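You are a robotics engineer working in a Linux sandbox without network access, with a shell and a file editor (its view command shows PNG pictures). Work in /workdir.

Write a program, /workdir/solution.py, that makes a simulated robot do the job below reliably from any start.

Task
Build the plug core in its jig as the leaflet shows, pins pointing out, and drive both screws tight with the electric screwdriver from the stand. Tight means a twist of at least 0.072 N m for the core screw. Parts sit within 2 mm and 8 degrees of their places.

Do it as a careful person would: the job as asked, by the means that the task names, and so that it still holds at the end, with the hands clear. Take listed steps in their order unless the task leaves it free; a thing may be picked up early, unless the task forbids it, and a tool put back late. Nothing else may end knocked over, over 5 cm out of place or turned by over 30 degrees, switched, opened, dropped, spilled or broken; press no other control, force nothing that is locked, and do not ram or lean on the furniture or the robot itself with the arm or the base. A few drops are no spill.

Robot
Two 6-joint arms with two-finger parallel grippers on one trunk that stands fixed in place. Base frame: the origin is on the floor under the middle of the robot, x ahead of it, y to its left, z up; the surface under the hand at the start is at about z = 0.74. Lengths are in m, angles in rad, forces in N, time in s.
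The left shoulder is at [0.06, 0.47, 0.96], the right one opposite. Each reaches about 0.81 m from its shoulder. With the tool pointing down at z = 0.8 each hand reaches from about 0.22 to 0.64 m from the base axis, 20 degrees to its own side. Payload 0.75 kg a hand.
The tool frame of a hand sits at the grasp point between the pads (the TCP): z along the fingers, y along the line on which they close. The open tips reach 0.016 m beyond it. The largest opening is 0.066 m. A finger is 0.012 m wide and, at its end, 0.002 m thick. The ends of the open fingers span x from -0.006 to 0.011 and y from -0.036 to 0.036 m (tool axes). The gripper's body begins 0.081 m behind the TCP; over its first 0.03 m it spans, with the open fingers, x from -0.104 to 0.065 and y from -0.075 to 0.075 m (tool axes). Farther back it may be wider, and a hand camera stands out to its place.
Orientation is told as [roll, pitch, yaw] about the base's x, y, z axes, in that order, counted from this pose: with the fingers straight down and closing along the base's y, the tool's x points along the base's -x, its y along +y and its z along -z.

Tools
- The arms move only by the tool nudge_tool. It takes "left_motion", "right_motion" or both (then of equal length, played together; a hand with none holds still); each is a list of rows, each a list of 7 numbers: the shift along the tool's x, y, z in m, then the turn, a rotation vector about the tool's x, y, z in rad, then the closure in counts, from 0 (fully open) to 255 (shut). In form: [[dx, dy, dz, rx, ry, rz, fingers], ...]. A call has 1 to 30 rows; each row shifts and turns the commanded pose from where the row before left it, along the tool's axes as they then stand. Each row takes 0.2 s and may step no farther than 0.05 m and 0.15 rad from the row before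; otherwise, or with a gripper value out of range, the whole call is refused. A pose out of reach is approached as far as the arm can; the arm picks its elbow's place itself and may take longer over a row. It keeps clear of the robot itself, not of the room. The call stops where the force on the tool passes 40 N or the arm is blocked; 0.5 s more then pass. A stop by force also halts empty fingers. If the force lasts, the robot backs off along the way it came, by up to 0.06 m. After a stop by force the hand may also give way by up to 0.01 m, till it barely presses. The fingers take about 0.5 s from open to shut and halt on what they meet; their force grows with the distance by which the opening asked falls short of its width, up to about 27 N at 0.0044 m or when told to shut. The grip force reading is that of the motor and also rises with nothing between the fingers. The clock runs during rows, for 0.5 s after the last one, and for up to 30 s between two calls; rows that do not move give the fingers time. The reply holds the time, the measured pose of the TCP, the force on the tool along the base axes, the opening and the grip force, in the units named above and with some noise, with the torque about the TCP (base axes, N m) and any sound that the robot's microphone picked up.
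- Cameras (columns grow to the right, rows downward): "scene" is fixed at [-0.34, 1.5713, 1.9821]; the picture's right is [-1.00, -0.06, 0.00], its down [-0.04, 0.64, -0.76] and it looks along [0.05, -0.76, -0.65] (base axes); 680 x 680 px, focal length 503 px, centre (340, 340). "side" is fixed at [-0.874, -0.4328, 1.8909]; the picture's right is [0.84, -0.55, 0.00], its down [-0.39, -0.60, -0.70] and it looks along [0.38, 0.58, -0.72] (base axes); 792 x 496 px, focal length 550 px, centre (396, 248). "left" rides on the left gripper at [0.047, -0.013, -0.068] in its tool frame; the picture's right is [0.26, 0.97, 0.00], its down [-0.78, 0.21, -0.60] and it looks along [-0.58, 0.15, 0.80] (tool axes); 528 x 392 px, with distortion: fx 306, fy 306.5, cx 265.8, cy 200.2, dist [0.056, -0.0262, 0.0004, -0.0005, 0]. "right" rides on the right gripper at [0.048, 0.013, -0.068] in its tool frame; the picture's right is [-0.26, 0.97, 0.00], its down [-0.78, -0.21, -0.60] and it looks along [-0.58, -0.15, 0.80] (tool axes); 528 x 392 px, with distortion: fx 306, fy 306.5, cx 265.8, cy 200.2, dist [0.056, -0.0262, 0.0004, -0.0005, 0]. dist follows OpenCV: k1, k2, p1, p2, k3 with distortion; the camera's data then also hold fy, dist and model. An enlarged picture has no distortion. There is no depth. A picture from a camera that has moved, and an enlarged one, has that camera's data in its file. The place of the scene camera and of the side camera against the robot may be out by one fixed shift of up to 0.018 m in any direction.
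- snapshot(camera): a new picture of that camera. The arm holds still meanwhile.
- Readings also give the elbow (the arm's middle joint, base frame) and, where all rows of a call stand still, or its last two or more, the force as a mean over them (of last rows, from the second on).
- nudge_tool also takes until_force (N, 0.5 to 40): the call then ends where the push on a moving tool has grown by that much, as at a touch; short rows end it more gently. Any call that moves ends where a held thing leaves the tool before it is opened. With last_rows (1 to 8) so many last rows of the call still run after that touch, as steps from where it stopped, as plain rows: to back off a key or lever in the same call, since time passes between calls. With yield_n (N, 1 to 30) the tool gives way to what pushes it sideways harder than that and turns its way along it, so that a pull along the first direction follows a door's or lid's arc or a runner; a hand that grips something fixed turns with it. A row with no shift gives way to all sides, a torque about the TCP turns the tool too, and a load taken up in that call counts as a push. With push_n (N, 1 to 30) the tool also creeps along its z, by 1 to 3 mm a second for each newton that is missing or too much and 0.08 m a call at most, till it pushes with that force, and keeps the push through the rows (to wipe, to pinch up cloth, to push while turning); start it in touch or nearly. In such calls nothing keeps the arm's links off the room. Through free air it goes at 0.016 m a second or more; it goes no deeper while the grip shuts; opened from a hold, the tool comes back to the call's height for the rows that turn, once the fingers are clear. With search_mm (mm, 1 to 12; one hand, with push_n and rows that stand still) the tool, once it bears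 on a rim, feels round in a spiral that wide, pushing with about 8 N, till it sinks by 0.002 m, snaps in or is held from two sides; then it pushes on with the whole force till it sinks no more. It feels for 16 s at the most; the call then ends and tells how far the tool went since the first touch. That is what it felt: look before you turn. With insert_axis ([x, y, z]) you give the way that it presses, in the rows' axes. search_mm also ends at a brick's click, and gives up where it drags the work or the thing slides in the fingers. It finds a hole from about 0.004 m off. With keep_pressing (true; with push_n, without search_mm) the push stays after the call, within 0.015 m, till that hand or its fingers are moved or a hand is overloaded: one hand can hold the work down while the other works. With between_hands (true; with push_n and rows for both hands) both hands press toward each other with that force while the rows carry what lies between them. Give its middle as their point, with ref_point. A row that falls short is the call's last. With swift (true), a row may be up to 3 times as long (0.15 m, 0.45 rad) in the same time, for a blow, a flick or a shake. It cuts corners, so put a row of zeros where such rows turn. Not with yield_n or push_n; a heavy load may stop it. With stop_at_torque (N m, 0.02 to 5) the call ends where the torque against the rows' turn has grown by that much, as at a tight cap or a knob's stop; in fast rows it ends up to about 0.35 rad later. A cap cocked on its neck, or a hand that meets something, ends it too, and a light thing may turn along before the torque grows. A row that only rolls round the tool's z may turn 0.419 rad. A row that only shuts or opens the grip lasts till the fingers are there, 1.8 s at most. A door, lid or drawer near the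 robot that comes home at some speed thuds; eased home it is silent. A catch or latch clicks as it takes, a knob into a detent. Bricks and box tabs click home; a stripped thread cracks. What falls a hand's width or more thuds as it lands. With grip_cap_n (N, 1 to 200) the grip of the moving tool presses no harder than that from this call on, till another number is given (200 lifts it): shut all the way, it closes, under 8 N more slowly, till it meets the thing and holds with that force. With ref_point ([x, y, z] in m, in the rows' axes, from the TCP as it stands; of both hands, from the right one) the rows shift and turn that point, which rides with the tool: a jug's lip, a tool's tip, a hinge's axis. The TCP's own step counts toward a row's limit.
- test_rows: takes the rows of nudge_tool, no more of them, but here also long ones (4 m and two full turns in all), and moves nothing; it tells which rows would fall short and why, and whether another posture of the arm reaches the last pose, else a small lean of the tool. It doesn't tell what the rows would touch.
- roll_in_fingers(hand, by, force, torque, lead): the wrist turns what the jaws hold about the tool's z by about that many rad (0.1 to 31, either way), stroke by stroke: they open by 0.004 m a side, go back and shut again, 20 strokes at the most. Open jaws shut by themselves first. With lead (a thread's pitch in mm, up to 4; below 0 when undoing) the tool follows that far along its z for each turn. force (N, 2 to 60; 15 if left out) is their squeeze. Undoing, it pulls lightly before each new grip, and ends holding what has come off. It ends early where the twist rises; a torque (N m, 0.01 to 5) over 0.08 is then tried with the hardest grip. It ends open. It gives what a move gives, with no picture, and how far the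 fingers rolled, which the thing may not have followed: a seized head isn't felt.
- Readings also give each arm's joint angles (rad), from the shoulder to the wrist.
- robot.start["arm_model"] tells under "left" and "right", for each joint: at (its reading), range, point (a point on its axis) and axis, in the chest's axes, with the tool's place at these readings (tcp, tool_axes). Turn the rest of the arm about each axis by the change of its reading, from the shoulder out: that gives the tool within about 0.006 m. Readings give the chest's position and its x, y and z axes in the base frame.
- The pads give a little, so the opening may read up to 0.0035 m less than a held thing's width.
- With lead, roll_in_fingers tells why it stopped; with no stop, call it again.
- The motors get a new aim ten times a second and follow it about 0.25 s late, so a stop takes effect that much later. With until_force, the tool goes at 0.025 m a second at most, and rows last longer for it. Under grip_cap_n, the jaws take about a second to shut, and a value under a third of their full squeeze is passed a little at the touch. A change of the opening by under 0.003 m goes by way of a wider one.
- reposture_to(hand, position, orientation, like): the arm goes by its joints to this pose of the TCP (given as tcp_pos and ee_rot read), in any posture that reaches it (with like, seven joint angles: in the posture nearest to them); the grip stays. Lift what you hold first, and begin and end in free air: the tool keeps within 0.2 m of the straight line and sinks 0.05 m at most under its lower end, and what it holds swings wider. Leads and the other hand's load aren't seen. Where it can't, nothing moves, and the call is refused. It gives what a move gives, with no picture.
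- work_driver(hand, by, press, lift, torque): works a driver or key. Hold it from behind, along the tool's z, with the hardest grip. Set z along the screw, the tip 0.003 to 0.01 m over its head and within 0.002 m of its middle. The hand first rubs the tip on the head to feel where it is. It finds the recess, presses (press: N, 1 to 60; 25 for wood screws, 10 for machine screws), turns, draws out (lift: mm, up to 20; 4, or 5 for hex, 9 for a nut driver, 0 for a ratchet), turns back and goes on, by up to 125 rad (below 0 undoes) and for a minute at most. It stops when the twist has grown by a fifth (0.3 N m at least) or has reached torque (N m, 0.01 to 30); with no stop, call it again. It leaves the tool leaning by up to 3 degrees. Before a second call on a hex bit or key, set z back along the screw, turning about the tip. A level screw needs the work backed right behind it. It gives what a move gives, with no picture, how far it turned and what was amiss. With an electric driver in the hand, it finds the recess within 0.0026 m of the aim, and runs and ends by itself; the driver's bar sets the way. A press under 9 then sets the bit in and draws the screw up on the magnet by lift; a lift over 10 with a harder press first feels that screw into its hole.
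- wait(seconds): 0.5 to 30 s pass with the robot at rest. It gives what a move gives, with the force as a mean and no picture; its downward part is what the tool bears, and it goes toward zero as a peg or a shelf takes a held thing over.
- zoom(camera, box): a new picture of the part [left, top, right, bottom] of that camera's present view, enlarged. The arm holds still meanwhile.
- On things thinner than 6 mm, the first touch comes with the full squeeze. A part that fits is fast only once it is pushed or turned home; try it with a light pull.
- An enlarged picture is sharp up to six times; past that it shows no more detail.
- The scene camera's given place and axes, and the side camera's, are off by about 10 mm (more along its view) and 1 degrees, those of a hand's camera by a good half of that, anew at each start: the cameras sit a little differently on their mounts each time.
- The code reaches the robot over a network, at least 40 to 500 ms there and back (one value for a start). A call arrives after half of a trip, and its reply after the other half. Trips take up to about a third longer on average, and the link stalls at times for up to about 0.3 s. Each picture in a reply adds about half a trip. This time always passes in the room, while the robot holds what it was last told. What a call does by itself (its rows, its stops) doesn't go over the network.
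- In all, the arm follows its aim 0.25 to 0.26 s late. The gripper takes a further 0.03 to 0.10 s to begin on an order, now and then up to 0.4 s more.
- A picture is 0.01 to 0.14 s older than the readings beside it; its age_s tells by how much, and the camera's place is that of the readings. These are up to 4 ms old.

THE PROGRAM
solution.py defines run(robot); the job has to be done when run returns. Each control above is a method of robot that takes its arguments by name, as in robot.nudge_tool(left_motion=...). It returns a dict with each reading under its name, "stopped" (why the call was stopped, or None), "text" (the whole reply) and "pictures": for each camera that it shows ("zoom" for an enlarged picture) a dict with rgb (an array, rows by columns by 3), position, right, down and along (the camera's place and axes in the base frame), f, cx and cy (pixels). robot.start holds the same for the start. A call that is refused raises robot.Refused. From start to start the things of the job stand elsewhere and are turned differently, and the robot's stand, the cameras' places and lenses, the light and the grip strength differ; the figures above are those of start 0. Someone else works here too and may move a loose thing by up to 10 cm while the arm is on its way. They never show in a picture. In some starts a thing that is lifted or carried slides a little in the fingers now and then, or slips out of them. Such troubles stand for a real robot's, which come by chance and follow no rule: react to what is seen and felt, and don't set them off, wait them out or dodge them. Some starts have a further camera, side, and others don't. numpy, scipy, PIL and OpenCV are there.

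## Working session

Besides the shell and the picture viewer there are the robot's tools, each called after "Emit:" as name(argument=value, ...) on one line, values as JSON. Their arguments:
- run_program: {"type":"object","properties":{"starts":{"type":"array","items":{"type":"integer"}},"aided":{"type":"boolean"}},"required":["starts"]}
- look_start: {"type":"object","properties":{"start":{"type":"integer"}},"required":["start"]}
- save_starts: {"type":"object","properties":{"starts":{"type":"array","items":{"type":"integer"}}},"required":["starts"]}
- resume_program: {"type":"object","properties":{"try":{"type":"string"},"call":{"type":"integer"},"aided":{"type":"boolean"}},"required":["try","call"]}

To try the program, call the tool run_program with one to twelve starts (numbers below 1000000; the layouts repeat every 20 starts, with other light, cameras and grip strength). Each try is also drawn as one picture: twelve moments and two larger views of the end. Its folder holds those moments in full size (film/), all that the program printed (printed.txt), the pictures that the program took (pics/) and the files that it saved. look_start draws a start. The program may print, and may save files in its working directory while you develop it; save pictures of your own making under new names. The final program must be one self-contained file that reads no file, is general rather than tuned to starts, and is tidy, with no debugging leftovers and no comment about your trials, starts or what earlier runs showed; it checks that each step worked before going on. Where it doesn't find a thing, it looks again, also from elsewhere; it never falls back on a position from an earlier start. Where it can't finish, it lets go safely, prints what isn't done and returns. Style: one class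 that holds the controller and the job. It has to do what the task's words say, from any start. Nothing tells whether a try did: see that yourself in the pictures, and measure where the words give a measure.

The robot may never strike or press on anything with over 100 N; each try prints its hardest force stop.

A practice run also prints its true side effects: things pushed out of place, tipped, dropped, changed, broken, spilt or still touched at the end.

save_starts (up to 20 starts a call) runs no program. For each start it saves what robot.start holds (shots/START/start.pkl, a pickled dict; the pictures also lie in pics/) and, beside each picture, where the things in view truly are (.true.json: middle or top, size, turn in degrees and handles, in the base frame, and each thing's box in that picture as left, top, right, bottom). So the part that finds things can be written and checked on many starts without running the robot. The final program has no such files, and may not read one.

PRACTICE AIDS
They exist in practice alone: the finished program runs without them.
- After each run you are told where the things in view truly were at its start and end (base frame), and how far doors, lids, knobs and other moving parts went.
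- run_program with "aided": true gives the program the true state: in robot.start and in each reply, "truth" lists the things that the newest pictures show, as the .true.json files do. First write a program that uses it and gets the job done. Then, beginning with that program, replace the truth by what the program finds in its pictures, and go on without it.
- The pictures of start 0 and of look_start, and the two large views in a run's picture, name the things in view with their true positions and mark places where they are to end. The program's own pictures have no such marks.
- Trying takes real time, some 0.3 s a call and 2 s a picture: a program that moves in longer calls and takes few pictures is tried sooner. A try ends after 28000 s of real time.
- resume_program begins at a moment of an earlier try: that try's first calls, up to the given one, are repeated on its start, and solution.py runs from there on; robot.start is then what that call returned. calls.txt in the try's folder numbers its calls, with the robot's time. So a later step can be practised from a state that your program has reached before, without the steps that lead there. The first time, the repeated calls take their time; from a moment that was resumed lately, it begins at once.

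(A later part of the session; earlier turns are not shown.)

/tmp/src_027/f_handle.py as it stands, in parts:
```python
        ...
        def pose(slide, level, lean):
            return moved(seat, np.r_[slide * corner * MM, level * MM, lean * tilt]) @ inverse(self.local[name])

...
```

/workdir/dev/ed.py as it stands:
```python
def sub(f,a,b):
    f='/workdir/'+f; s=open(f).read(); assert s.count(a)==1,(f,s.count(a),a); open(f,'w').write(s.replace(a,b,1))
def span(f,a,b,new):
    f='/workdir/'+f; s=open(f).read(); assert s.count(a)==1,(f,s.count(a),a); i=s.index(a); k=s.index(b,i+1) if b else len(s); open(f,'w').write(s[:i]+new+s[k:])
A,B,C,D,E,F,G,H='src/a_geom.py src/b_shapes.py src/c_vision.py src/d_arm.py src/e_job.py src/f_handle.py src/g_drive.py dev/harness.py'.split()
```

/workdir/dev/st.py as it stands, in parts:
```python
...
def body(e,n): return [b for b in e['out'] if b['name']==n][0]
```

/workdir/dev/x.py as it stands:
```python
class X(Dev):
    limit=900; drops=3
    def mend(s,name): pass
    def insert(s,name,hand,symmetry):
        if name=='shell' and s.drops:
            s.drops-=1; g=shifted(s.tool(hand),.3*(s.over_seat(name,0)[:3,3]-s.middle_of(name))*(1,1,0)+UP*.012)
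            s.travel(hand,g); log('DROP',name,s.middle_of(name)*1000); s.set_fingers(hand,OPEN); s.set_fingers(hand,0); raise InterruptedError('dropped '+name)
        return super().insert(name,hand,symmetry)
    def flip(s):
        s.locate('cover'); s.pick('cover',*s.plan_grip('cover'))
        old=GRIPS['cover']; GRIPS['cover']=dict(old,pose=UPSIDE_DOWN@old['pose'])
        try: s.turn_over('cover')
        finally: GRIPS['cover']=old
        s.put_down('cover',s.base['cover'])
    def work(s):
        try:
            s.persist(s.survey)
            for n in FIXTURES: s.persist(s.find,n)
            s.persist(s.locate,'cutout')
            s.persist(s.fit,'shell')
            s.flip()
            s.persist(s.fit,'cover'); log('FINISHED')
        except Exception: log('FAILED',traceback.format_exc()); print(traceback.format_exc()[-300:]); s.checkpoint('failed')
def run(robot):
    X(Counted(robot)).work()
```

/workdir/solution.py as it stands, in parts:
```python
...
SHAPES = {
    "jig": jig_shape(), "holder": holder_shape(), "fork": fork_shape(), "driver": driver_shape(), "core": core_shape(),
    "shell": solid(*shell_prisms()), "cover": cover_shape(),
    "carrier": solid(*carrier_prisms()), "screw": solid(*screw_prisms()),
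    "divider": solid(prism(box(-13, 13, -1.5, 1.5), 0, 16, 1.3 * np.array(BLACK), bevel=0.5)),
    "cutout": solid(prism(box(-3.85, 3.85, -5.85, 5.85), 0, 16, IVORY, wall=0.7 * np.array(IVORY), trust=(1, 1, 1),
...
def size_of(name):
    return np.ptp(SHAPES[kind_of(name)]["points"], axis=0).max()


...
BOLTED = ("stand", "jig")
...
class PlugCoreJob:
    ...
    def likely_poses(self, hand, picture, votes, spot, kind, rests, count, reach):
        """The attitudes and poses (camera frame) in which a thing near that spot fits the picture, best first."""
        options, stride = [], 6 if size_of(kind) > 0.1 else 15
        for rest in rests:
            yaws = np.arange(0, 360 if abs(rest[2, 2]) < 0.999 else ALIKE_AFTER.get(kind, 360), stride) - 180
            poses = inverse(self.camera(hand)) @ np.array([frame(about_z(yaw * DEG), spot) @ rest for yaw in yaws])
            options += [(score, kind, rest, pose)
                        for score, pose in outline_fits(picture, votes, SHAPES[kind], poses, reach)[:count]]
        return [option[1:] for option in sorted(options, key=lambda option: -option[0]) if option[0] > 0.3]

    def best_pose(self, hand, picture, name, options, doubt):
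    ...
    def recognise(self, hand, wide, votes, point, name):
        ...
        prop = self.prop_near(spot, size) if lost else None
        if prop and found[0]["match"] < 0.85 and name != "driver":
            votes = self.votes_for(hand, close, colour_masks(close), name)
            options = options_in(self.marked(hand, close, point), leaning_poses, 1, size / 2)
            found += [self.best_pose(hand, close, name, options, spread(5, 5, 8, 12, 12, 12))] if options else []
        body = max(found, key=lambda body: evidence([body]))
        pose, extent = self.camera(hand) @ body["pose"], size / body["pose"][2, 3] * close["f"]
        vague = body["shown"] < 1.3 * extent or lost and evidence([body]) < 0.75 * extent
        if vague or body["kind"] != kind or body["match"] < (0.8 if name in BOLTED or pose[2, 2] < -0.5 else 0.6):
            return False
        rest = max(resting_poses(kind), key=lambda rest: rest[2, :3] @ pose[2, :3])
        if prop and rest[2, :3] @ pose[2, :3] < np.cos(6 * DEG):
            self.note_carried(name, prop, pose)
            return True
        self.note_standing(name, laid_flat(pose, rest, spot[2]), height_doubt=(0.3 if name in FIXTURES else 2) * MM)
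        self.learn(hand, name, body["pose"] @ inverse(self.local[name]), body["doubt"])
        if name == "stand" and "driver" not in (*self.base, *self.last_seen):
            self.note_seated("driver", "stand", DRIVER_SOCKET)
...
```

```bash
cd /workdir/dev && python - <<'EOF'
from ed import *
sub(E,'''        if vague or body["kind"] != kind or body["match"] < (0.8 if name in BOLTED or pose[2, 2] < -0.5 else 0.6):
''','''        needed = 0.8 if name in BOLTED else 0.7 if pose[2, 2] < -0.5 else 0.6
        if vague or body["kind"] != kind or body["match"] < needed:
''')
sub(E,'''        return [option[1:] for option in sorted(options, key=lambda option: -option[0]) if option[0] > 0.3]
''','''        least = 0.15 if "known" in picture and size_of(kind) > 0.04 else 0.3
        return [option[1:] for option in sorted(options, key=lambda option: -option[0]) if option[0] > least]
''')
EOF
cd /workdir && ./mk full && python -c "
from solution import *
print({k:round(size_of(k),4) for k in SHAPES})" && python dev/rep2.py 233_101 222_280 233_131 && bash dev/rep
```

```text
{'jig': np.float64(0.124), 'holder': np.float64(0.164), 'fork': np.float64(0.022), 'driver': np.float64(0.22), 'core': np.float64(0.0749), 'shell': np.float64(0.0599), 'cover': np.float64(0.0578), 'carrier': np.float64(0.029), 'screw': np.float64(0.021), 'divider': np.float64(0.026), 'cutout': np.float64(0.016), 'tray': np.float64(0.21), 'stand': np.float64(0.144), 'leaflet': np.float64(0.42)}
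222 280
   shell 32 nearest (9, 'shell', array([ -6,  32,  -9,   0, -80])) -> shell [  -8   28  -25    1 -109] 0.00/0 0.8s
   shell 16 nearest (6, 'shell', array([ 1,  3,  8, 20, -5])) -> shell [ 1 -3 -4  7  0] 0.73/1085 0.8s
   cover 32 nearest (18, 'cover', array([ 2, -3,  0,  0, -6])) -> shell [ -4  47   7 177  76] 0.84/638 1.0s
233 101
   shell 32 nearest (9, 'shell', array([-12, -29, -23, -26, -38])) -> cover [7 1 0 1 0] 0.71/970 1.3s
   shell 2 nearest (1, 'shell', array([ 4,  1,  6, -6,  7])) -> shell [ 7  2 -2 -1  0] 0.91/1229 0.1s
   cover 32 nearest (29, 'cover', array([ 9,  2,  7,  0, -7])) -> cover [7 1 0 1 0] 0.88/756 1.6s
233 131
   shell 32 nearest (9, 'shell', array([-28,  16,  -8,  24,  82])) -> shell [-26  15   9  17 121] 0.45/573 0.9s
   shell 24 nearest (4, 'shell', array([-30,  16,   4,   4,  20])) -> cover [ 5 -1  4  8  0] 0.70/910 1.0s
   shell 32 nearest (8, 'shell', array([-10,   5, -10,  24, -38])) -> shell [ 18   6  -4  21 173] 0.38/471 0.9s
   shell 24 nearest (1, 'shell', array([ 7,  0,  4,  4, -8])) -> shell [-34  17  -6  23  29] 0.73/658 0.9s
   shell 32 nearest (12, 'shell', array([ -9,   4,  -4,  24, -38])) -> shell [-31  24 -22  23  83] 0.00/0 0.8s
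   shell 24 nearest (5, 'shell', array([-33,  17,  -2,   4,  20])) -> shell [-34  17  -4  -1  27] 0.73/788 0.9s
   cover 32 nearest (23, 'cover', array([ 41, -15,   1,   0, -24])) -> shell [ 5  1 -3 22 -3] 0.58/432 1.0s
   cover 24 nearest (22, 'cover', array([ 42, -17,  11,  20, -26])) -> shell [ 4  1 -1  4 -4] 0.65/771 1.0s
042 111_107 cover miss true tilt 0  5s
049 206_469 cover miss true tilt 15  0s
049 208_437 cover miss true tilt 180  3s
049 214_1287 cover WRONG true tilt 177 e10 tilt 180 dy 118 2s
049 214_616 cover miss true tilt 180  0s
050 222_107 cover miss true tilt 0  0s
050 222_184 cover miss true tilt 0  6s
050 222_184 shell miss true tilt 21  6s
050 222_186 cover miss true tilt 0  0s
050 222_186 shell miss true tilt 21  0s
050 222_192 shell miss true tilt 21  0s
050 222_280 cover miss true tilt 0  10s
050 233_131 cover miss true tilt 0  22s
050 233_131 shell WRONG true tilt 156 e39 tilt 155 dy 27 22s
050 233_93 cover WRONG true tilt 0 e9 tilt 171 dy -0 11s
{'ok': 16, 'unseen': 32, 'miss': 7, 'WRONG': 2}
{'ok': 18, 'unseen': 34, 'miss': 5, 'WRONG': 1}
```

```bash
cd /workdir/dev && python - <<'EOF'
from ed import *
sub(E,'''        needed = 0.8 if name in BOLTED else 0.7 if pose[2, 2] < -0.5 else 0.6
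''','''        needed = 0.8 if name in BOLTED or pose[2, 2] < -0.5 and self.setbacks < 4 else 0.6
''')
EOF
cd /workdir && sed -i 's/limit=900; drops=3/limit=800; drops=0/; s/for n in FIXTURES: s.persist(s.find,n)/for n in (*FIXTURES,"shell","cover"): s.persist(s.find,n)/' dev/x.py && ./mk x
```

```text
(no output)
```

Emit:
run_program(starts=[241,250,257], aided=true)

```text
start 241: the program ran to its end; ended at 482 s after 229 calls; force stops 0; side effects: none; picture: runs/051_start241/film.png
truly, at the start (base frame, m): core shell middle [0.449, 0.352, 0.75], turned -117.0 degrees; core cover middle [0.398, 0.282, 0.752], turned -112.0 degrees; contact fork middle [0.392, 0.044, 0.752], turned -84.0 degrees; contact fork middle [0.397, -0.008, 0.752], turned -84.0 degrees; divider middle [0.403, -0.062, 0.752], turned -84.0 degrees; thermal cutout middle [0.576, 0.27, 0.748], turned -86.0 degrees; prong carrier middle [0.352, 0.001, 0.752], turned -84.0 degrees; core screw middle [0.357, -0.044, 0.755], turned -84.0 degrees; core screw middle [0.36, -0.076, 0.755], turned -84.0 degrees; shell tray middle [0.416, 0.326, 0.747], turned -112.0 degrees; core parts holder middle [0.375, -0.01, 0.745], turned -84.0 degrees; electric cross screwdriver middle [0.589, -0.08, 0.899], turned -90.0 degrees; way bar (green end pushed in: it drives in; red: o middle [0.584, -0.08, 0.848], slid to 0.005 (shut -0.005, open 0.005); core leaflet middle [0.72, 0.229, 0.873], turned -89.0 degrees; electric cross screwdriver shaft middle [0.59, -0.08, 0.795], turned to 0.0 degrees (shut 0.0, open 360.0)
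truly, at the end (base frame, m): core shell middle [0.52, 0.135, 0.758], turned -91.0 degrees; core cover middle [0.445, -0.152, 0.748], turned -148.0 degrees; contact fork middle [0.392, 0.044, 0.752], turned -84.0 degrees; thermal cutout middle [0.576, 0.27, 0.748], turned -86.0 degrees; core parts holder middle [0.375, -0.01, 0.745], turned -84.0 degrees; electric cross screwdriver middle [0.589, -0.08, 0.899], turned -90.0 degrees; cord inlet middle [0.425, 0.607, 0.755], turned -90.0 degrees; rocker switch middle [0.425, 0.665, 0.765], turned -90.0 degrees; safety shutter middle [0.49, 0.607, 0.75], turned -90.0 degrees; surge module middle [0.425, 0.723, 0.754], turned -90.0 degrees; safety shutter middle [0.49, 0.665, 0.75], turned -90.0 degrees; shell tray middle [0.416, 0.326, 0.747], turned -112.0 degrees; strip parts tray middle [0.495, 0.665, 0.747], turned -90.0 degrees; socket face middle [0.559, 0.607, 0.75], turned -90.0 degrees; safety shutter middle [0.49, 0.723, 0.75], turned -90.0 degrees; socket face middle [0.559, 0.665, 0.75], turned -90.0 degrees
truly, parts that move: way bar (green end pushed in: it drives in; red: o slides from -5 (shut) to 5 (open) mm: 5 at the start, 5 to 5 on the way, 5 at the end; electric cross screwdriver shaft turns from 0 (shut) to 360 (open) degrees: 0 at the start, 0 to 0 on the way, 0 at the end
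^^^^^^^^^^^^^^^^^^^^^^^^^^
  File "solution.py", line 2455, in send
    r=super().send(hand,aims,**k)
  File "solution.py", line 1205, in send
    raise InterruptedError(reason)
InterruptedError: stopped in row 1 (right hand): the held thing left the tool; the commanded pose is now the measured one

start 250: the program ran to its end; ended at 559 s after 311 calls; force stops 0; side effects: none; picture: runs/051_start250/film.png
truly, at the start (base frame, m): core shell middle [0.486, 0.375, 0.75], turned -77.0 degrees; core cover middle [0.507, 0.282, 0.752], turned -77.0 degrees; contact fork middle [0.412, -0.066, 0.752], turned -116.0 degrees; contact fork middle [0.389, -0.113, 0.752], turned -116.0 degrees; divider middle [0.365, -0.161, 0.752], turned -116.0 degrees; prong carrier middle [0.355, -0.082, 0.752], turned -116.0 degrees; core screw middle [0.335, -0.122, 0.755], turned -116.0 degrees; core screw middle [0.321, -0.151, 0.755], turned -116.0 degrees; shell tray middle [0.496, 0.329, 0.747], turned -77.0 degrees; electric cross screwdriver middle [0.539, -0.13, 0.899], turned -90.0 degrees; core parts holder middle [0.369, -0.103, 0.745], turned -116.0 degrees; way bar (green end pushed in: it drives in; red: o middle [0.534, -0.13, 0.848], slid to 0.005 (shut -0.005, open 0.005); core leaflet middle [0.754, 0.131, 0.873], turned -72.0 degrees; electric cross screwdriver shaft middle [0.54, -0.13, 0.795], turned to 0.0 degrees (shut 0.0, open 360.0); cord inlet middle [0.375, 0.557, 0.755], turned -90.0 degrees; safety shutter middle [0.44, 0.557, 0.75], turned -90.0 degrees
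truly, at the end (base frame, m): core shell middle [0.47, 0.084, 0.758], turned -90.0 degrees; core cover middle [0.47, 0.085, 0.768], turned -88.0 degrees; prong carrier middle [0.355, -0.082, 0.752], turned -116.0 degrees; core parts holder middle [0.369, -0.103, 0.745], turned -116.0 degrees; electric cross screwdriver middle [0.539, -0.13, 0.899], turned -90.0 degrees; shell tray middle [0.496, 0.329, 0.747], turned -77.0 degrees; core leaflet middle [0.754, 0.131, 0.873], turned -72.0 degrees; gasket middle [0.498, -0.742, 0.747], turned -90.0 degrees; housing tray middle [0.54, -0.7, 0.747], turned -90.0 degrees; plug shroud middle [0.581, -0.743, 0.77], turned -90.0 degrees
truly, parts that move: way bar (green end pushed in: it drives in; red: o slides from -5 (shut) to 5 (open) mm: 5 at the start, 5 to 5 on the way, 5 at the end; electric cross screwdriver shaft turns from 0 (shut) to 360 (open) degrees: 0 at the start, 0 to 0 on the way, 0 at the end

start 257: the program ran to its end; ended at 867 s after 493 calls; force stops 0; side effects: hc cover is still touched; picture: runs/051_start257/film.png
truly, at the start (base frame, m): core shell middle [0.425, 0.157, 0.75], turned 122.0 degrees; core cover middle [0.375, 0.076, 0.752], turned -162.0 degrees; contact fork middle [0.334, -0.064, 0.752], turned -79.0 degrees; contact fork middle [0.343, -0.115, 0.752], turned -79.0 degrees; divider middle [0.354, -0.169, 0.752], turned -79.0 degrees; thermal cutout middle [0.428, -0.126, 0.748], turned 33.0 degrees; prong carrier middle [0.298, -0.111, 0.752], turned -79.0 degrees; core screw middle [0.306, -0.155, 0.755], turned -79.0 degrees; core screw middle [0.312, -0.187, 0.755], turned -79.0 degrees; electric cross screwdriver middle [0.539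, -0.23, 0.899], turned -90.0 degrees; way bar (green end pushed in: it drives in; red: o middle [0.534, -0.23, 0.848], slid to 0.005 (shut -0.005, open 0.005); core parts holder middle [0.322, -0.12, 0.745], turned -79.0 degrees; shell tray middle [0.39, 0.117, 0.747], turned -117.0 degrees; electric cross screwdriver shaft middle [0.54, -0.23, 0.795], turned to 0.0 degrees (shut 0.0, open 360.0)
truly, at the end (base frame, m): core shell middle [0.47, -0.015, 0.758], turned -90.0 degrees; core cover middle [0.304, 0.003, 1.056], turned 140.0 degrees; contact fork middle [0.334, -0.064, 0.752], turned -79.0 degrees; contact fork middle [0.343, -0.115, 0.752], turned -79.0 degrees; divider middle [0.354, -0.169, 0.752], turned -79.0 degrees; thermal cutout middle [0.428, -0.126, 0.748], turned 33.0 degrees; prong carrier middle [0.298, -0.111, 0.752], turned -79.0 degrees; shell tray middle [0.39, 0.117, 0.747], turned -117.0 degrees; core parts holder middle [0.322, -0.12, 0.745], turned -79.0 degrees; electric cross screwdriver middle [0.539, -0.23, 0.899], turned -90.0 degrees; way bar (green end pushed in: it drives in; red: o middle [0.534, -0.23, 0.848], slid to 0.005 (shut -0.005, open 0.005)
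truly, parts that move: way bar (green end pushed in: it drives in; red: o slides from -5 (shut) to 5 (open) mm: 5 at the start, 5 to 5 on the way, 5 at the end; electric cross screwdriver shaft turns from 0 (shut) to 360 (open) degrees: 0 at the start, 0 to 0 on the way, 0 at the end
Mishap: the cover cannot be made out in the other hand
Mishap: the cover cannot be made out in the other hand
Mishap: the cover cannot be made out in the other hand
Mishap: the cover cannot be made out in the other hand
Mishap: the cover cannot be made out in the other hand
Mishap: the cover cannot be made out in the other hand
Mishap: the cover cannot be made out in the other hand
Mishap: the cover cannot be made out in the other hand
Mishap: the cover cannot be made out in the other hand
Mishap: the cover cannot be made out in the other hand
Mishap: the cover cannot be made out in the other hand
Mishap: the cover cannot be made out in the other hand
.__name__,*a); r=super().persist(wrapped_step,*a); s.checkpoint(step.__name__); return r
                                    ~~~~~~~~~~~~~~~^^^^^^^^^^^^^^^^^
  File "solution.py", line 2355, in persist
    raise RuntimeError("too many mishaps in one step")
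RuntimeError: too many mishaps in one step
```

```bash
cd /workdir; for s in 241 250 257; do echo == $s; grep -v "TRUTH\|CHECKPOINT" runs/051_start$s/log.txt | grep -A22 "TURN OVER" | cut -c1-190 | head -48; done
```

```text
== 241
[196] TURN OVER cover
[197]  travel l [-0.75  0.39  1.8  -2.12  0.95  0.04] (0.3 -0.7 -4.1 | 0.2 0.0 -0.1)
[200]  travel r [0.65 0.38 1.9  1.93 1.14 0.85] (1.2 -0.1 1.4 | 0.4 -0.3 -0.2)
[201]   study r cover 0.71/846 (4.2 0.4 0.7 | -2.7 -0.2 -1.3)
[206]   approach 5 (0.1 -0.0 1.2 | 0.1 -0.2 0.2)
[207]   study r cover 0.73/1057 (-0.4 -0.5 0.4 | 0.7 0.3 -0.5)
[213]   approach 6 (0.1 -0.2 -0.8 | -0.1 0.2 -0.1)
[214]   pinch cover 50 48.6
[220]   approach 5 (2.2 -1.8 -2.2 | 0.4 0.1 0.0)
[220] PUT DOWN cover
[222]  travel r [0.8  0.43 1.74 2.01 0.97 0.84] (-0.6 -1.1 0.3 | 0.1 0.2 -0.1)
[223]   HOLD cover False (-0.0 -0.0 -0.0 | -0.0 -0.0 -0.0) tilt 87>87 true 89
[224]  travel r [ 0.73  0.9   1.21 -0.06  0.98  1.04] (0.9 -0.1 -0.9 | 0.0 -0.1 -0.1)
[226]  travel r [ 0.73  0.9   1.2  -0.07  0.98  1.04] (0.5 -0.0 -0.2 | 0.1 -0.1 -0.1)
[228] STOPPED stopped in row 1 (right hand): the held thing left the tool; the commanded pose is now the measured one
[229]  RESET right [-3.95  8.24 -4.48  3.97 -2.06 -4.62] (1.2 1.1 0.1 | 0.2 -0.3 0.0)
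[229] FAILED Traceback (most recent call last):
  File "solution.py", line 2558, in work
    s.flip()
    ~~~~~~^^
  File "solution.py", line 2551, in flip
    s.put_down('cover',s.base['cover'])
    ~~~~~~~~~~^^^^^^^^^^^^^^^^^^^^^^^^^
== 250
[136] TURN OVER cover
[138]  travel l [-0.8   0.4   1.78 -2.08  0.93 -0.  ] (0.2 1.0 -3.9 | 0.2 0.7 -0.0)
[141]  travel r [0.63 0.38 1.9  1.94 1.21 0.86] (-1.3 0.7 2.6 | 0.3 -0.2 0.1)
[142]   study r cover 0.68/1044 (0.6 -0.1 -0.8 | 1.4 1.1 -0.5)
[146]   approach 4 (-0.8 -0.3 0.8 | 0.0 -0.2 0.1)
[147]   study r cover 0.65/1055 (-0.5 -0.5 -1.2 | 1.3 -3.5 0.5)
[151]   approach 4 (0.2 -0.2 0.3 | -0.0 0.2 -0.1)
[152]   pinch cover 50 48.7
[158]   approach 5 (0.2 -0.8 -0.7 | -0.0 0.2 -0.2)
[158] PUT DOWN cover
[160]  travel r [0.75 0.45 1.7  1.91 1.1  0.98] (0.8 -0.7 0.9 | 0.2 -0.0 -0.3)
[161]   HOLD cover False (-0.0 0.0 0.0 | -0.0 0.0 0.0) tilt 88>88 true 87
[163]  travel r [ 1.09  1.28  0.46 -0.07  1.4   2.5 ] (-1.4 -0.8 -2.0 | -0.1 0.3 0.0)
[164]   study r holder 0.98/752 (-0.0 0.3 -0.5 | -0.2 -0.1 0.1)
[165]  travel r [ 1.09  1.28  0.46 -0.07  1.4   2.5 ] (-1.1 -2.2 -1.7 | -0.4 0.4 0.1)
[168]   approach 3 (0.3 0.2 1.6 | 0.3 0.2 -0.0)
[170]   lower 2 (-0.0 -0.1 -7.1 | 0.1 -0.1 0.2) [-0.6 -0.9  3.4] (41.8 -127.8 -1.8 | -88.9 156.4 -0.2)
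[176]   approach 4 (-0.5 -0.5 -0.2 | -0.1 0.1 -0.0)
[178]   approach 2 (-0.2 0.4 0.5 | 0.0 -0.0 0.2)
[179]  put at [340.5   50.35 746.28]
[179] STEP fit cover
[183]  travel l [-1.01  0.99  0.77  0.01  1.61 -0.03] (-2.1 -1.7 -1.8 | -0.1 -0.1 -0.5)
[185]   recognise l cover [337.69  54.29] True cover 0.97/1564 (0.6 0.9 -2.8 | 0.2 -1.1 15.3) 1.4s
--
[213] TURN OVER cover
[215]  travel l [-0.79  0.41  1.78 -2.06  0.93 -1.59] (1.5 0.3 -2.7 | -0.1 0.1 0.1)
[218]  travel r [0.67 0.31 1.9  1.95 1.07 0.73] (-0.9 0.1 -5.1 | -0.4 0.9 -0.1)
[219]   study r cover 0.68/1026 (-2.9 0.7 0.1 | -1.2 2.0 1.4)
[224]   approach 5 (-0.2 0.0 -0.3 | -0.2 0.3 0.0)
[225]   study r cover 0.69/966 (-0.2 -0.4 0.5 | 1.5 -0.6 -0.3)
[229]   approach 4 (0.4 0.1 -1.2 | -0.1 0.0 0.2)
[230]   pinch cover 50 49.0
[236]   approach 5 (1.1 -0.7 -3.2 | 0.3 0.2 -0.2)
[236] PUT DOWN cover
[239]  travel r [0.81 0.43 1.74 2.05 0.96 0.76] (0.0 -1.5 0.9 | -0.0 -0.2 -0.3)
[240]   HOLD cover True (1.2 0.1 1.2 | -0.4 -1.9 -1.0) tilt 91>89 true 89
[242]  travel r [ 1.1   1.22  0.56 -0.05  1.33  2.35] (-1.5 -1.4 -2.4 | -0.2 0.3 0.3)
[243]   study r holder 0.99/805 (0.0 0.1 -0.0 | -0.0 0.0 0.0)
[244]  travel r [ 1.1   1.22  0.56 -0.05  1.33  2.35] (-1.3 -1.6 -2.6 | -0.2 0.3 0.3)
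[247]   approach 3 (1.0 -0.6 -0.5 | -0.1 -0.1 -0.1)
[251]   lower 4 (0.7 0.5 -3.1 | 0.2 -0.1 -0.2) [-1.7 -3.   4.2] (42.1 -136.6 -21.8 | -0.4 0.1 149.6)
[257]   approach 4 (-0.3 -0.3 0.2 | -0.2 0.2 0.0)
[259]   approach 2 (0.9 0.2 -0.7 | -0.3 -0.1 -0.1)
[260]  put at [329.04  49.08 748.93]
[264]  travel l [-1.02  0.96  0.82  0.01  1.58 -0.02] (-3.7 -3.8 -3.3 | -0.0 -0.1 -0.0)
[265]   study l holder 1.00/713 (1.2 0.1 0.0 | 0.2 -0.3 0.2)
[266]   recognise l cover [335.02  52.62] True cover 0.95/881 (-1.6 0.7 -0.3 | -0.3 0.0 -15.4) 1.4s
== 257
[140] TURN OVER cover
[142]  travel l [-0.75  0.39  1.79 -2.13  0.99  1.31] (-1.8 0.3 -6.4 | 0.6 0.4 -0.1)
[145]  travel r [0.53 0.5  1.53 1.58 1.37 1.2 ] (0.2 0.5 2.7 | 0.3 -0.2 0.0)
[146]   study r cover 0.61/1086 (0.0 -2.8 -4.5 | 1.6 -0.3 -0.2)
[151]   approach 5 (1.0 -1.1 -0.4 | -0.1 -0.3 -0.4)
[152]   study r cover 0.74/1126 (0.1 0.5 0.5 | -1.5 -0.3 0.3)
[156]   approach 4 (1.1 0.2 0.4 | -0.2 -0.2 -0.3)
[157]   pinch cover 50 48.8
[163]   approach 5 (0.5 -1.2 -2.1 | 0.2 0.2 0.1)
[163] PUT DOWN cover
[166]  travel r [0.67 0.52 1.45 1.62 1.24 1.25] (-1.4 -1.0 0.7 | -0.0 -0.3 0.3)
[167]   HOLD cover True (-0.1 0.0 -0.3 | -0.2 -0.1 -0.1) tilt 103>103 true 103
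[169]  travel r [ 0.61  0.71  1.55 -0.11  0.85 -1.68] (-3.3 -2.3 -2.4 | -0.2 0.6 0.7)
[170]   study r holder 0.99/659 (-0.3 0.5 -0.1 | 0.1 0.3 -0.0)
[171]  travel r [ 0.6   0.71  1.55 -0.1   0.85 -1.69] (-3.1 -2.2 -1.3 | -0.3 0.5 0.5)
[174]   approach 3 (0.2 1.3 -0.5 | -0.2 0.1 0.2)
[176]   lower 2 (1.6 0.9 -4.3 | -0.1 -0.2 -0.0) [-2.9 -2.7  5. ] (229.4 -43.2 -4.6 | -0.0 -179.9 0.3)
[182]   approach 4 (-1.4 -0.6 -0.1 | -0.1 0.4 -0.2)
[184]   approach 2 (1.1 0.8 -0.3 | 0.2 -0.3 0.1)
[185]  put at [ 428.09 -241.61  744.53]
[185] STEP fit cover
[186]  travel r [0.58 0.46 1.69 0.04 0.99 0.06] (0.3 -1.3 -2.1 | -0.5 0.3 -0.6)
[187]   study r stand 0.96/565 (0.0 -0.0 -0.8 | 0.3 0.3 0.2)
--
[208] TURN OVER cover
[210]  travel r [ 0.76  0.39  1.8   2.13  0.98 -1.28] (2.3 0.5 -2.0 | -0.1 0.1 -0.4)
[213]  travel l [-0.53  0.59  1.31 -1.43  1.5  -1.52] (-0.6 -1.7 1.2 | -0.4 -0.1 -0.1)
[214]   study l cover 0.49/968 (-0.6 -0.9 -2.6 | -0.2 -0.6 -0.1)
[214] MISHAP the cover cannot be made out in the other hand
[218] TURN OVER cover
[221]  travel r [ 0.77  0.4   1.8   2.13  0.99 -1.29] (1.6 -1.7 -4.2 | -0.6 0.5 -0.4)
[224]  travel l [-0.53  0.59  1.3  -1.42  1.51 -1.51] (-1.3 -1.0 -0.8 | 0.1 -0.0 -0.0)
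[225]   study l cover 0.46/914 (-1.4 -1.2 -1.8 | -0.1 2.8 -1.2)
[225] MISHAP the cover cannot be made out in the other hand
[229] TURN OVER cover
[232]  travel r [ 0.76  0.4   1.8   2.13  0.98 -1.29] (0.6 -0.3 -2.5 | -0.3 0.3 -0.2)
[235]  travel l [-0.53  0.6   1.29 -1.42  1.51 -1.52] (0.4 -0.8 1.5 | -0.3 -0.3 0.0)
[236]   study l cover 0.42/895 (-1.2 -1.2 -2.1 | 0.3 2.7 -1.3)
[236] MISHAP the cover cannot be made out in the other hand
[238] PUT DOWN cover
[241]  travel r [ 0.76  0.38  1.8   2.12  0.97 -1.26] (0.4 1.2 1.8 | 0.1 0.1 0.2)
[242]   HOLD cover True (-0.4 0.1 0.7 | -0.2 2.6 -0.0) tilt 73>74 true 73
[244]  travel r [0.29 0.7  1.77 0.95 0.73 1.19] (1.8 -0.6 1.2 | 0.2 -0.3 0.4)
[246]  travel r [0.29 0.7  1.76 0.95 0.73 1.19] (0.8 -0.1 0.7 | 0.3 -0.1 0.2)
[249]   approach 3 (-0.9 0.7 0.1 | -0.1 0.1 0.0)
[253]   lower 4 (-0.4 0.7 -4.6 | -0.2 -0.2 0.3) [-3.1 -1.6  5.5] (229.0 -41.2 -4.3 | -0.5 -179.8 0.3)
[259]   approach 4 (0.7 0.9 1.1 | -0.1 -0.5 -0.3)
[261]   approach 2 (-0.2 1.1 -1.6 | -0.1 0.2 0.0)
```

```bash
cd /workdir && python dev/ov.py 51_257 146 152 214 225 236 167; cat dev/ov.py | head -40; grep -n "def lit" -A22 src/*.py
```

```text
# overlay viewer: python dev/ov.py RUN [call numbers...]
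import sys; sys.path[:0]=['/workdir','/workdir/dev']
from util import *
import solution as S
def fits(d):
    out=[]
    with open(d+'/fits.pkl','rb') as f:
        while True:
            try: out.append(pickle.load(f))
            except EOFError: return out
def unstrip(B): return [dict(b,model=S.SHAPES[b['model']] if isinstance(b['model'],str) else S.fingers_shape(b['model'])) for b in B]
def pic(e): return dict(rgb=cv2.imdecode(e['png'],1).astype('f'),f=e['f'],centre=e['centre'])
def draw(p,B,label='',z=1):
    im=cv2.resize(p['rgb'].astype('u1'),None,fx=z,fy=z,interpolation=cv2.INTER_CUBIC); dr=S.render(p,B,S.GREEN)
    for b in B:
        ed=S.visible_edges(p,b,dr,5.0)
        for q,t in zip(ed['pixel'],ed['trust']):
            x,y=np.rint((q+.5)*z-.5).astype(int); im[y:y+1+(z>1),x:x+1+(z>1)]=(255,0,255) if b.get('fitted') else (0,255,255)
    cv2.putText(im,label,(4,14),0,0.45,(255,255,0)); return im
def rd(r): return glob.glob(f'/workdir/runs/{int(r.split("_")[0]):03d}_start{r.split("_")[1] if "_" in r else "*"}')[0]
if __name__=='__main__':
    F=fits(rd(sys.argv[1])); ns=[int(a) for a in sys.argv[2:]]
    T=[draw(pic(e),unstrip(e['out']),f"{e['n']} "+' '.join('%s %.2f'%(b['name'][-6:],b['match']) for b in e['out'] if b['fitted'] and b['shown']>0),2 if len(ns)<3 else 1) for e in F if e['n'] in ns]
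    save(T,min(3,len(T)) if len(T)!=4 else 2)
src/b_shapes.py:125:def lit(model, pose):
src/b_shapes.py-126-    """The model as it shows at that pose: shaded by the light from above, its lower edges distinct if they are up."""
src/b_shapes.py-127-    def shade(up):
src/b_shapes.py-128-        return 0.6 + 0.4 * np.clip(1.4 * model["normal"] @ up, 0, 1)[:, None]
src/b_shapes.py-129-
src/b_shapes.py-130-    if pose[2, 2] >= 0.9:
src/b_shapes.py-131-        return model
src/b_shapes.py-132-    return dict(model, colour=model["colour"] * shade(pose[2, :3]) / shade(UP),
src/b_shapes.py-133-                trust=np.maximum(model["trust"], -0.85 * pose[2, 2]))
src/b_shapes.py-134-
src/b_shapes.py-135-
src/b_shapes.py-136-def size_of(name):
src/b_shapes.py-137-    return np.ptp(SHAPES[kind_of(name)]["points"], axis=0).max()
src/b_shapes.py-138-
src/b_shapes.py-139-
```

View /workdir/v/m.png

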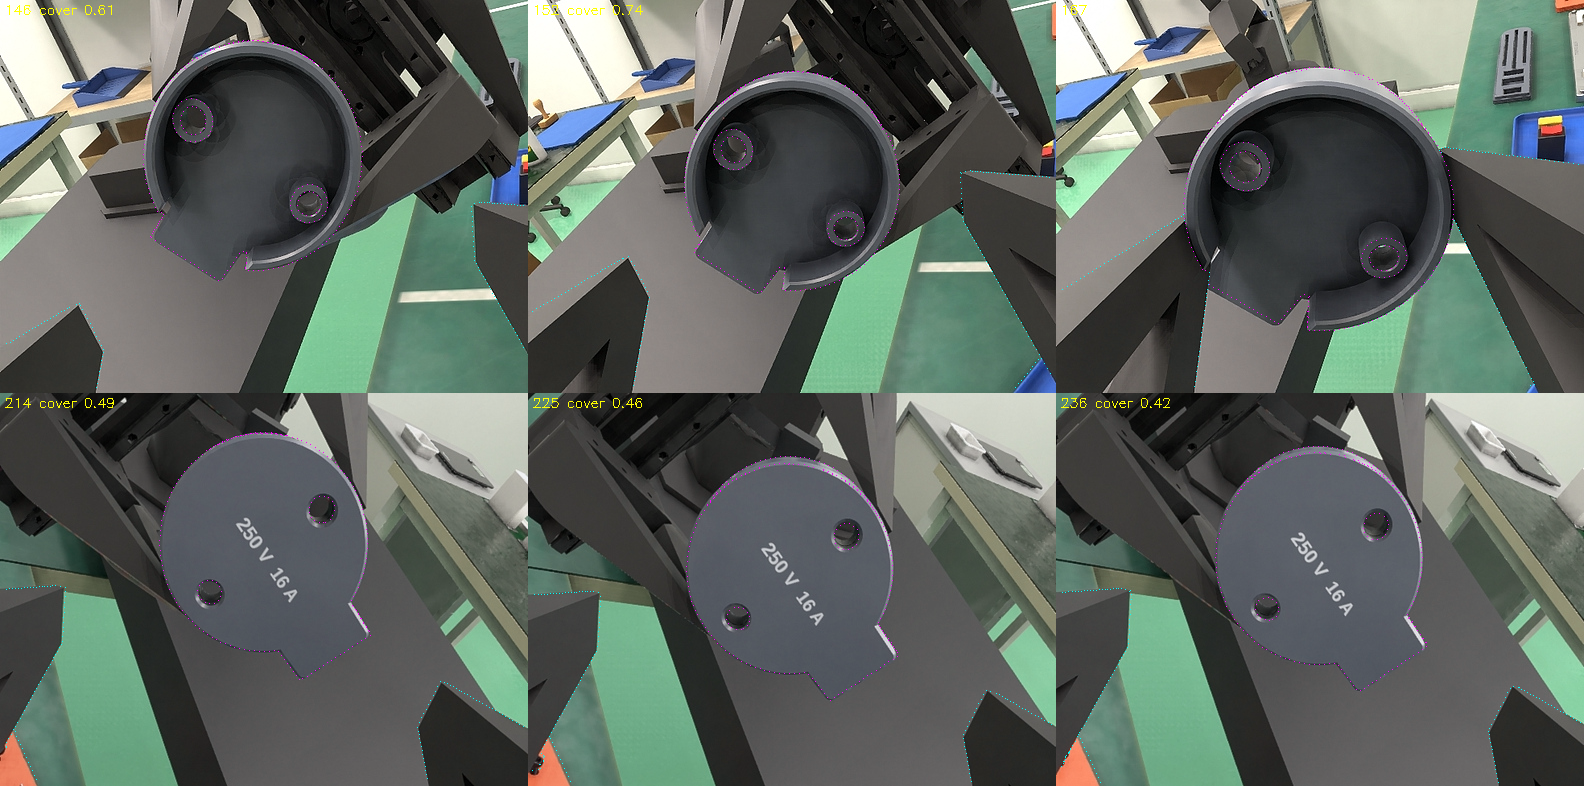

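```bash
cd /workdir && sed -n 95,288p src/c_vision.py
```

```text
    points = apply(pose, local)
    pixels = project(picture, points)
    tangent = unit(project(picture, points + 0.01 * (end - start)[edge]) - pixels)
    normal = tangent[:, ::-1] * (1, -1)
    found = {"local": local, "pixel": pixels, "normal": normal, "trust": model["trust"][edge],
             "change": np.zeros_like(local)}
    if not len(local):
        return found
    sides = pixels[:, None] + normal[:, None] * np.array([-1.6, 1.6])[:, None]
    colour = sample(colours, sides, cv2.INTER_NEAREST)
    change = colour[:, 1] - colour[:, 0]
    nearest = 1 / np.maximum(sample(nearness, sides, cv2.INTER_NEAREST).min(1), 1e-3)
    keep = (length(change) > 0.15 * length(colour.mean(1)) + 6) & (points[:, 2] > NEAR)
    keep &= points[:, 2] < nearest * (1 + 3 / picture["f"]) + 0.5 * MM
    keep &= np.all((pixels > 3) & (pixels < np.array(colours.shape[1::-1]) - 4), 1)
    if "known" in picture:
        keep &= sample(picture["known"]["edges"], project(picture["known"], points)) < 0.5
    found["change"] = unit(change)
    return {key: value[keep] for key, value in found.items()}


def edge_candidates(picture, edges, reach):
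    """For each edge point the offsets (pixels along its normal) and strengths of the likeliest edges."""
    offsets = np.arange(-reach - 2, reach + 3)
    normal = edges["normal"][:, None]
    line = edges["pixel"][:, None] + normal * offsets[:, None]
    profile = sum(sample(picture["rgb"], line + k * normal[..., ::-1] * (1, -1)) for k in (-2, -1, 0, 1, 2)) / 5
    slope = profile[:, 2:] - profile[:, :-2]
    rise = np.einsum("nkc,nc->nk", slope, edges["change"])
    before, here, after = rise[:, :-2], rise[:, 1:-1], rise[:, 2:]
    contrast = np.maximum(here, 0) ** 2 / (length(slope[:, 1:-1]) + 1) / (length(profile[:, 2:-2]) + 60)
    strength = np.where((here > before) & (here >= after), contrast ** 2 / (contrast ** 2 + 0.06 ** 2), 0)
    place = offsets[2:-2] + 0.5 * (after - before) / np.maximum(2 * here - before - after, 1e-6)
    best = np.argsort(-strength, 1)[:, :4]
    return np.clip(np.take_along_axis(place, best, 1), -99, 99), np.take_along_axis(strength, best, 1)


def edge_jacobian(picture, points, normal, pose):
    """How far edge points move along their normals (pixels) per step of the pose that carries them."""
    pull = np.c_[normal, -np.sum(normal * points[:, :2], 1) / points[:, 2]] * picture["f"] / points[:, 2:]
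    return np.hstack([pull @ pose[:3, :3], np.cross(points - pose[:3, 3], pull) @ pose[:3, :3]])


def refine(picture, bodies, groups, ground, reaches=(10, 4)):
    """Fits bodies to the picture's edges, moving them in place.

    A group has a `pose` (camera frame), the `spread` by which that may be off and the `step` taken
    so far; it carries all bodies that list it in their `groups`, and all groups that list it too.
    Each fitted body gets `match`, the share of its edges found, and `shown`, their length in pixels.
    """
    names = list(groups)
    stiffness = np.concatenate([groups[name]["spread"] for name in names]) ** -2.0
    fitted = [body for body in bodies if body.get("fitted", body["groups"])]
    for reach in reaches:
        drawing = render(picture, bodies, ground)
        parts = []
        for number, body in enumerate(fitted):
            edges = body["edges"] = visible_edges(picture, body, drawing)
            body["match"], body["shown"] = 0.0, 5.0 * edges["trust"].sum()
            if len(edges["trust"]):
                points = apply(body["pose"], edges["local"])
                rows = [edge_jacobian(picture, points, edges["normal"], groups[name]["pose"])
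                        * (name in body["groups"]) for name in names]
                parts.append((np.hstack(rows), *edge_candidates(picture, edges, reach), edges["trust"],
                              np.full(len(points), number)))
        if not parts:
            return
        rows, places, strengths, trust, owner = map(np.concatenate, zip(*parts))
        taken = np.concatenate([groups[name]["step"] for name in names])
        step = np.zeros(len(taken))
        for width in np.geomspace(0.6 * reach, max(0.9, 0.15 * reach), 12):
            odds = strengths * np.exp(-0.5 * ((places - (rows @ step)[:, None]) / width) ** 2)
            total = odds.sum(1) + 1e-9
            weight = trust * total / (total + 0.15) / 1.5 ** 2
            normal = rows.T @ (rows * weight[:, None]) + np.diag(stiffness)
            step = np.linalg.solve(normal, rows.T @ (weight * (odds * places).sum(1) / total) - stiffness * taken)
        hit = np.minimum(1, 3 * strengths * np.exp(-0.5 * ((places - (rows @ step)[:, None]) / 1.3) ** 2)).max(1)
        for number in np.unique(owner):
            fitted[number]["match"] = np.average(hit[owner == number], weights=trust[owner == number])
        covariance = np.linalg.inv(normal)
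        for k, name in enumerate(names):
            groups[name]["doubt"] = covariance[6 * k:6 * k + 6, 6 * k:6 * k + 6]
            move_group(bodies, groups, name, step[6 * k:6 * k + 6])


def move_group(bodies, groups, name, step):
    group = groups[name]
    axes, pivot = group["pose"][:3, :3], group["pose"][:3, 3]
    change = frame(turn(axes @ step[3:]), pivot + axes @ step[:3]) @ frame(None, -pivot)
    group["step"] = group["step"] + step
    for item in [*bodies, *groups.values()]:
        if item is group or name in item.get("groups", ()):
            item["pose"] = change @ item["pose"]


def restart_group(bodies, groups, name, step):
    """Moves a group and takes its new pose for the likeliest."""
    move_group(bodies, groups, name, step)
    groups[name]["step"] = np.zeros(6)


def slopes_of(picture, margin):
    """Colour gradients (rows by columns by 6), evened out for contrast, with a blank margin round them."""
    rgb = cv2.GaussianBlur(picture["rgb"], (0, 0), 0.8)
    slopes = np.concatenate([cv2.Sobel(rgb, -1, 1, 0), cv2.Sobel(rgb, -1, 0, 1)], 2)
    slopes /= (length(slopes) + 0.25 * (length(rgb) + 60))[..., None]
    return np.pad(slopes, ((margin, margin), (margin, margin), (0, 0)))


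def best_shift(picture, bodies, groups, name, ground, reach, trials=((0, 0, 0, 0, 0, 0),)):
    """Slides a group over the picture by up to `reach` pixels, after each trial step.

    Returns how well its edges fit at best, and the step that brings it there.
    """
    drawing = render(picture, bodies, ground)
    members = [(body["pose"], visible_edges(picture, body, drawing, 2.0))
               for body in bodies if name in body["groups"] and body.get("fitted", True)]
    points = np.vstack([apply(pose, edges["local"]) for pose, edges in members])
    if len(points) < 8:
        return 0.0, np.zeros(6)
    few = slice(None, None, 1 + len(points) // 300)
    normal, change, trust = (np.concatenate([edges[key] for _, edges in members])[few]
                             for key in ("normal", "change", "trust"))
    wanted = (normal[:, :, None] * change[:, None, :]).reshape(-1, 6).astype(np.float32)
    slopes = slopes_of(picture, reach)
    pose, size = groups[name]["pose"], 2 * reach + 1
    offsets = np.stack(np.meshgrid(np.arange(size), np.arange(size)), -1) - reach
    best = (-1.0, None)
    for trial in trials:
        tried = moved(pose, np.array(trial, float))
        there = apply(tried @ inverse(pose), points[few])
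        pixels = np.clip(np.rint(project(picture, there)).astype(int), 0, np.array(picture["rgb"].shape[1::-1]) - 1)
        votes = sum(weight * np.maximum(slopes[y:y + size, x:x + size] @ want, 0) ** 2
                    for (x, y), want, weight in zip(pixels, wanted, trust.tolist())) / trust.sum()
        votes = votes * (1 - 0.12 * (length(offsets) / reach) ** 2)
        if votes.max() > best[0]:
            middle = there.mean(0)
            sight = sight_lines(picture, project(picture, middle) + offsets.reshape(-1, 2)[votes.argmax()])
            best = (float(votes.max()), step_between(pose, shifted(tried, sight * middle[2] - middle)))
    return best


def copies(bodies, groups):
    return [dict(body) for body in bodies], {name: dict(group) for name, group in groups.items()}


def evidence(bodies):
    """The length of edges found, less a penalty for those missed, in pixels."""
    return sum(body["shown"] * (body["match"] - 0.5) for body in bodies if body["fitted"])


def track(picture, bodies, groups):
    """The bodies and groups fitted to the picture; a group that fits badly is sought farther off."""
    def settled(scene):
        refine(shrunk(picture, 2), *scene, GREEN, (8, 4))
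        refine(picture, *scene, GREEN, (5, 3))
        return scene

    best = settled(copies(bodies, groups))
    small = shrunk(picture, 3)
    for number, name in enumerate(groups):
        if all(body["match"] > 0.85 for body in best[0] if body["name"] == name):
            continue
        scene = copies(*best) if number else copies(bodies, groups)
        move_group(*scene, name, -scene[1][name]["step"])
        doubt, distance = groups[name]["spread"], length(groups[name]["pose"][:3, 3])
        reach = int(np.clip(3 * doubt[:3].max() / distance * small["f"], 3, 60))
        trials = np.pad(lattice(*[(0, -1.5 * angle, 1.5 * angle) if angle > 0.6 * doubt[3:].max() else (0,)
                                  for angle in doubt[3:]]), ((0, 0), (3, 0)))
        move_group(*scene, name, best_shift(small, *scene, name, GREEN, reach, trials)[1])
        best = max(best, settled(scene), key=lambda fit: evidence(fit[0]))
    return best


def colour_masks(picture):
    """Where the picture shows each colour of the job, judged against the green of the table."""
    def shades(rgb):
        return cv2.split(cv2.cvtColor(rgb, cv2.COLOR_RGB2HSV))

    rgb = cv2.GaussianBlur(picture["rgb"], (0, 0), 0.7)
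    hue, depth, value = shades(rgb)
    table = (abs(hue - 155) < 35) & (depth > 0.2) & (value > 45)
    if table.mean() > 0.03:
        hue, depth, value = shades(rgb * np.float32(GREEN / np.median(rgb[table], 0)))
    return {"green": (abs(hue - 155) < 25) & (depth > 0.22) & (value > 55),
            "blue": (abs(hue - 222) < 22) & (depth > 0.45) & (value > 70),
            "orange": (abs(hue - 15) < 13) & (depth > 0.45) & (value > 110),
            "red": (abs(hue - 180) > 167) & (depth > 0.45) & (value > 90),
            "brass": (abs(hue - 60) < 33) & (depth > 0.3) & (value > 70),
            "pale": (depth < 0.2) & (value > 145),
            "grey": (depth < np.where(abs(hue - 222) < 30, 0.42, 0.2)) & (value < 190),
            "black": (depth < 0.35) & (value < 70)}
```

```bash
cd /workdir && sed -n 341,400p src/c_vision.py; grep -n "^GREEN\|^BLUE\|^BLACK\|GREEN =\|GREEN," src/b_shapes.py src/a_geom.py | head; sed -n 1,22p src/b_shapes.py
```

```text
def fit_to_looks(looks, model, pose, doubt):
    """Fits one thing to pictures from several places; returns its pose and its body in each of them."""
    middle = apply(pose, model["points"].mean(0))
    weights, pulls, found = np.zeros((6, 6)), np.zeros(6), []
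    for look in looks:
        to_camera = inverse(look["camera"])
        pivot = facing(apply(to_camera, middle))
        body = {"name": "sought", "model": lit(model, pose), "pose": to_camera @ pose, "groups": ["sought"],
                "fitted": True}
        bodies, groups = track(look, [*look["bodies"], body],
                               {"sought": {"pose": pivot, "spread": doubt, "step": np.zeros(6)}})
        axes = np.kron(np.eye(2), (look["camera"] @ pivot)[:3, :3])
        weight = axes / spread(1, 1, 8, 3, 3, 1) ** 2 * (0.01 + bodies[-1]["match"] ** 4)
        weights, pulls = weights + weight @ axes.T, pulls + weight @ groups["sought"]["step"]
        found.append(bodies[-1])
    step = np.linalg.solve(weights, pulls)
    return frame(turn(step[3:]), middle + step[:3]) @ frame(None, -middle) @ pose, found


def fit_small_hold(picture, bodies, groups, name, firmness, cants):
    """The body of a part that may have slid, swung and canted between the pads, and whether it shows clearly.

    A glossy face may have any colour, so only where edges run counts. `firmness` is the share by which
    a part that has turned must fit better.
    """
    small, pivot = shrunk(picture, 2), groups[name]["pose"]
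    body = next(body for body in bodies if body["name"] == name)
    reach = int(8 * MM / pivot[2, 3] * small["f"])
    edges = np.pad(edge_field(small["rgb"]), ((reach, reach), (reach, reach), (0, 0)))
    pixels = project(small, pivot[:3, 3]) + np.stack(np.meshgrid(*[np.arange(-reach, reach + 1)] * 2), -1)
    slides = apply(inverse(pivot), sight_lines(small, pixels) * pivot[2, 3]) * (1, 1, 0)
    painted, hold = dict(body["model"], colour=255 * abs(body["model"]["normal"])), inverse(pivot) @ body["pose"]
    fits = []
    for swing, cant in itertools.product(12 * np.sinh(np.linspace(-2.2, 2.2, 19)), cants):
        rotation = about_y(swing * DEG) @ turn(cant * DEG * np.cross(hold[:3, 2], (0, 1, 0)))
        turned = {"model": painted, "pose": pivot @ frame(rotation) @ hold}
        colours, _, owners = render(small, [bodies[0], turned], GREEN)
        drawn = edge_field(colours) * (cv2.dilate(np.uint8(owners == 0), np.ones((5, 5))) == 0)[..., None]
        found = cv2.matchTemplate(edges, drawn, cv2.TM_CCORR) * (abs(slides[..., 1]) < 0.8 * MM)
        gain = (found.max() - 0.08 * np.sum(drawn ** 2)) * (1 - firmness * np.tanh(np.hypot(swing, cant) / 10))
        step = np.r_[slides.reshape(-1, 3)[found.argmax()], turn_vector(rotation)]
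        fits.append((gain, found.max() / (np.sum(drawn ** 2) + 1), step))
    _, clarity, step = max(fits, key=lambda fit: fit[0])
    restart_group(bodies, groups, name, step)
    refine(picture, bodies, groups, GREEN, (3,))
    return body, clarity > 0.25


def fit_large_hold(picture, bodies, groups, name):
    """The body of a large thing that may have slid and swung between the pads, fitted from many beginnings."""
    small, fits = shrunk(picture, 3), []
    for slide, depth, swing in lattice((0, -5, 5), (0, -5, 5) if name == "driver" else (0,), (0, -7, 7, -16, 16)):
        scene, movable = copies(bodies, groups)
        restart_group(scene, movable, name, spread(slide, 0, depth, 0, swing, 0))
        refine(small, [body for body in scene if body["name"] in ("fingers", name)], movable, GREEN, (8, 5, 3))
        fits.append((scene, movable))
    fits = [track(picture, *fit)[0] for fit in sorted(fits, key=lambda fit: -evidence(fit[0]))[:4]]
    return next(body for body in max(fits, key=evidence) if body["name"] == name)


src/b_shapes.py:3:GREEN, BLUE, ORANGE, RED = (62, 110, 88), (60, 105, 220), (225, 100, 55), (205, 45, 40)
src/b_shapes.py:4:BLACK, GREY, STEEL, PALE = (45, 45, 46), (112, 118, 126), (175, 180, 182), (205, 208, 200)
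src/b_shapes.py:30:    return solid(prism(box(-62, 62, -46, 46, 5), 0, JIG_FLOOR, STEEL, wall=GREEN, trust=(0.5, 0, 0)),
# ---------------------------------------------------------------- the things of the job

GREEN, BLUE, ORANGE, RED = (62, 110, 88), (60, 105, 220), (225, 100, 55), (205, 45, 40)
BLACK, GREY, STEEL, PALE = (45, 45, 46), (112, 118, 126), (175, 180, 182), (205, 208, 200)
IVORY, BRASS, CHROME = (245, 242, 220), (225, 195, 105), (130, 134, 136)

JIG_FLOOR, SHELL_FLANGE, SHELL_TOP, SLOT_FLOOR, STAND_TOP = 12.0, 8.0, 12.0, 4.0, 70.0
SCREW_HOLE, SCREW_LENGTH, SCREW_TRAVEL, RECESS_DEPTH = 16.5, 21.0, 4.6, 2.5
FOOTPRINTS = {"shell": (50, 50), "fork": (22, 4), "divider": (26, 3), "cutout": (8, 12), "carrier": (11, 17),
              "cover": (50, 50), "screw": (5, 5)}
POCKETS = {"first fork": (-52, 22), "second fork": (0, 22), "divider": (54, 22), "cutout": (-62, -22),
           "carrier": (-22, -22), "first screw": (32, -22), "second screw": (64, -22)}
UPSIDE_DOWN = frame(turn((np.pi, 0, 0)), 16 * MM * UP)


def kind_of(name):
    return name.split()[-1]


def at(x, y, z):
    return frame(None, np.array([x, y, z]) * MM)
```

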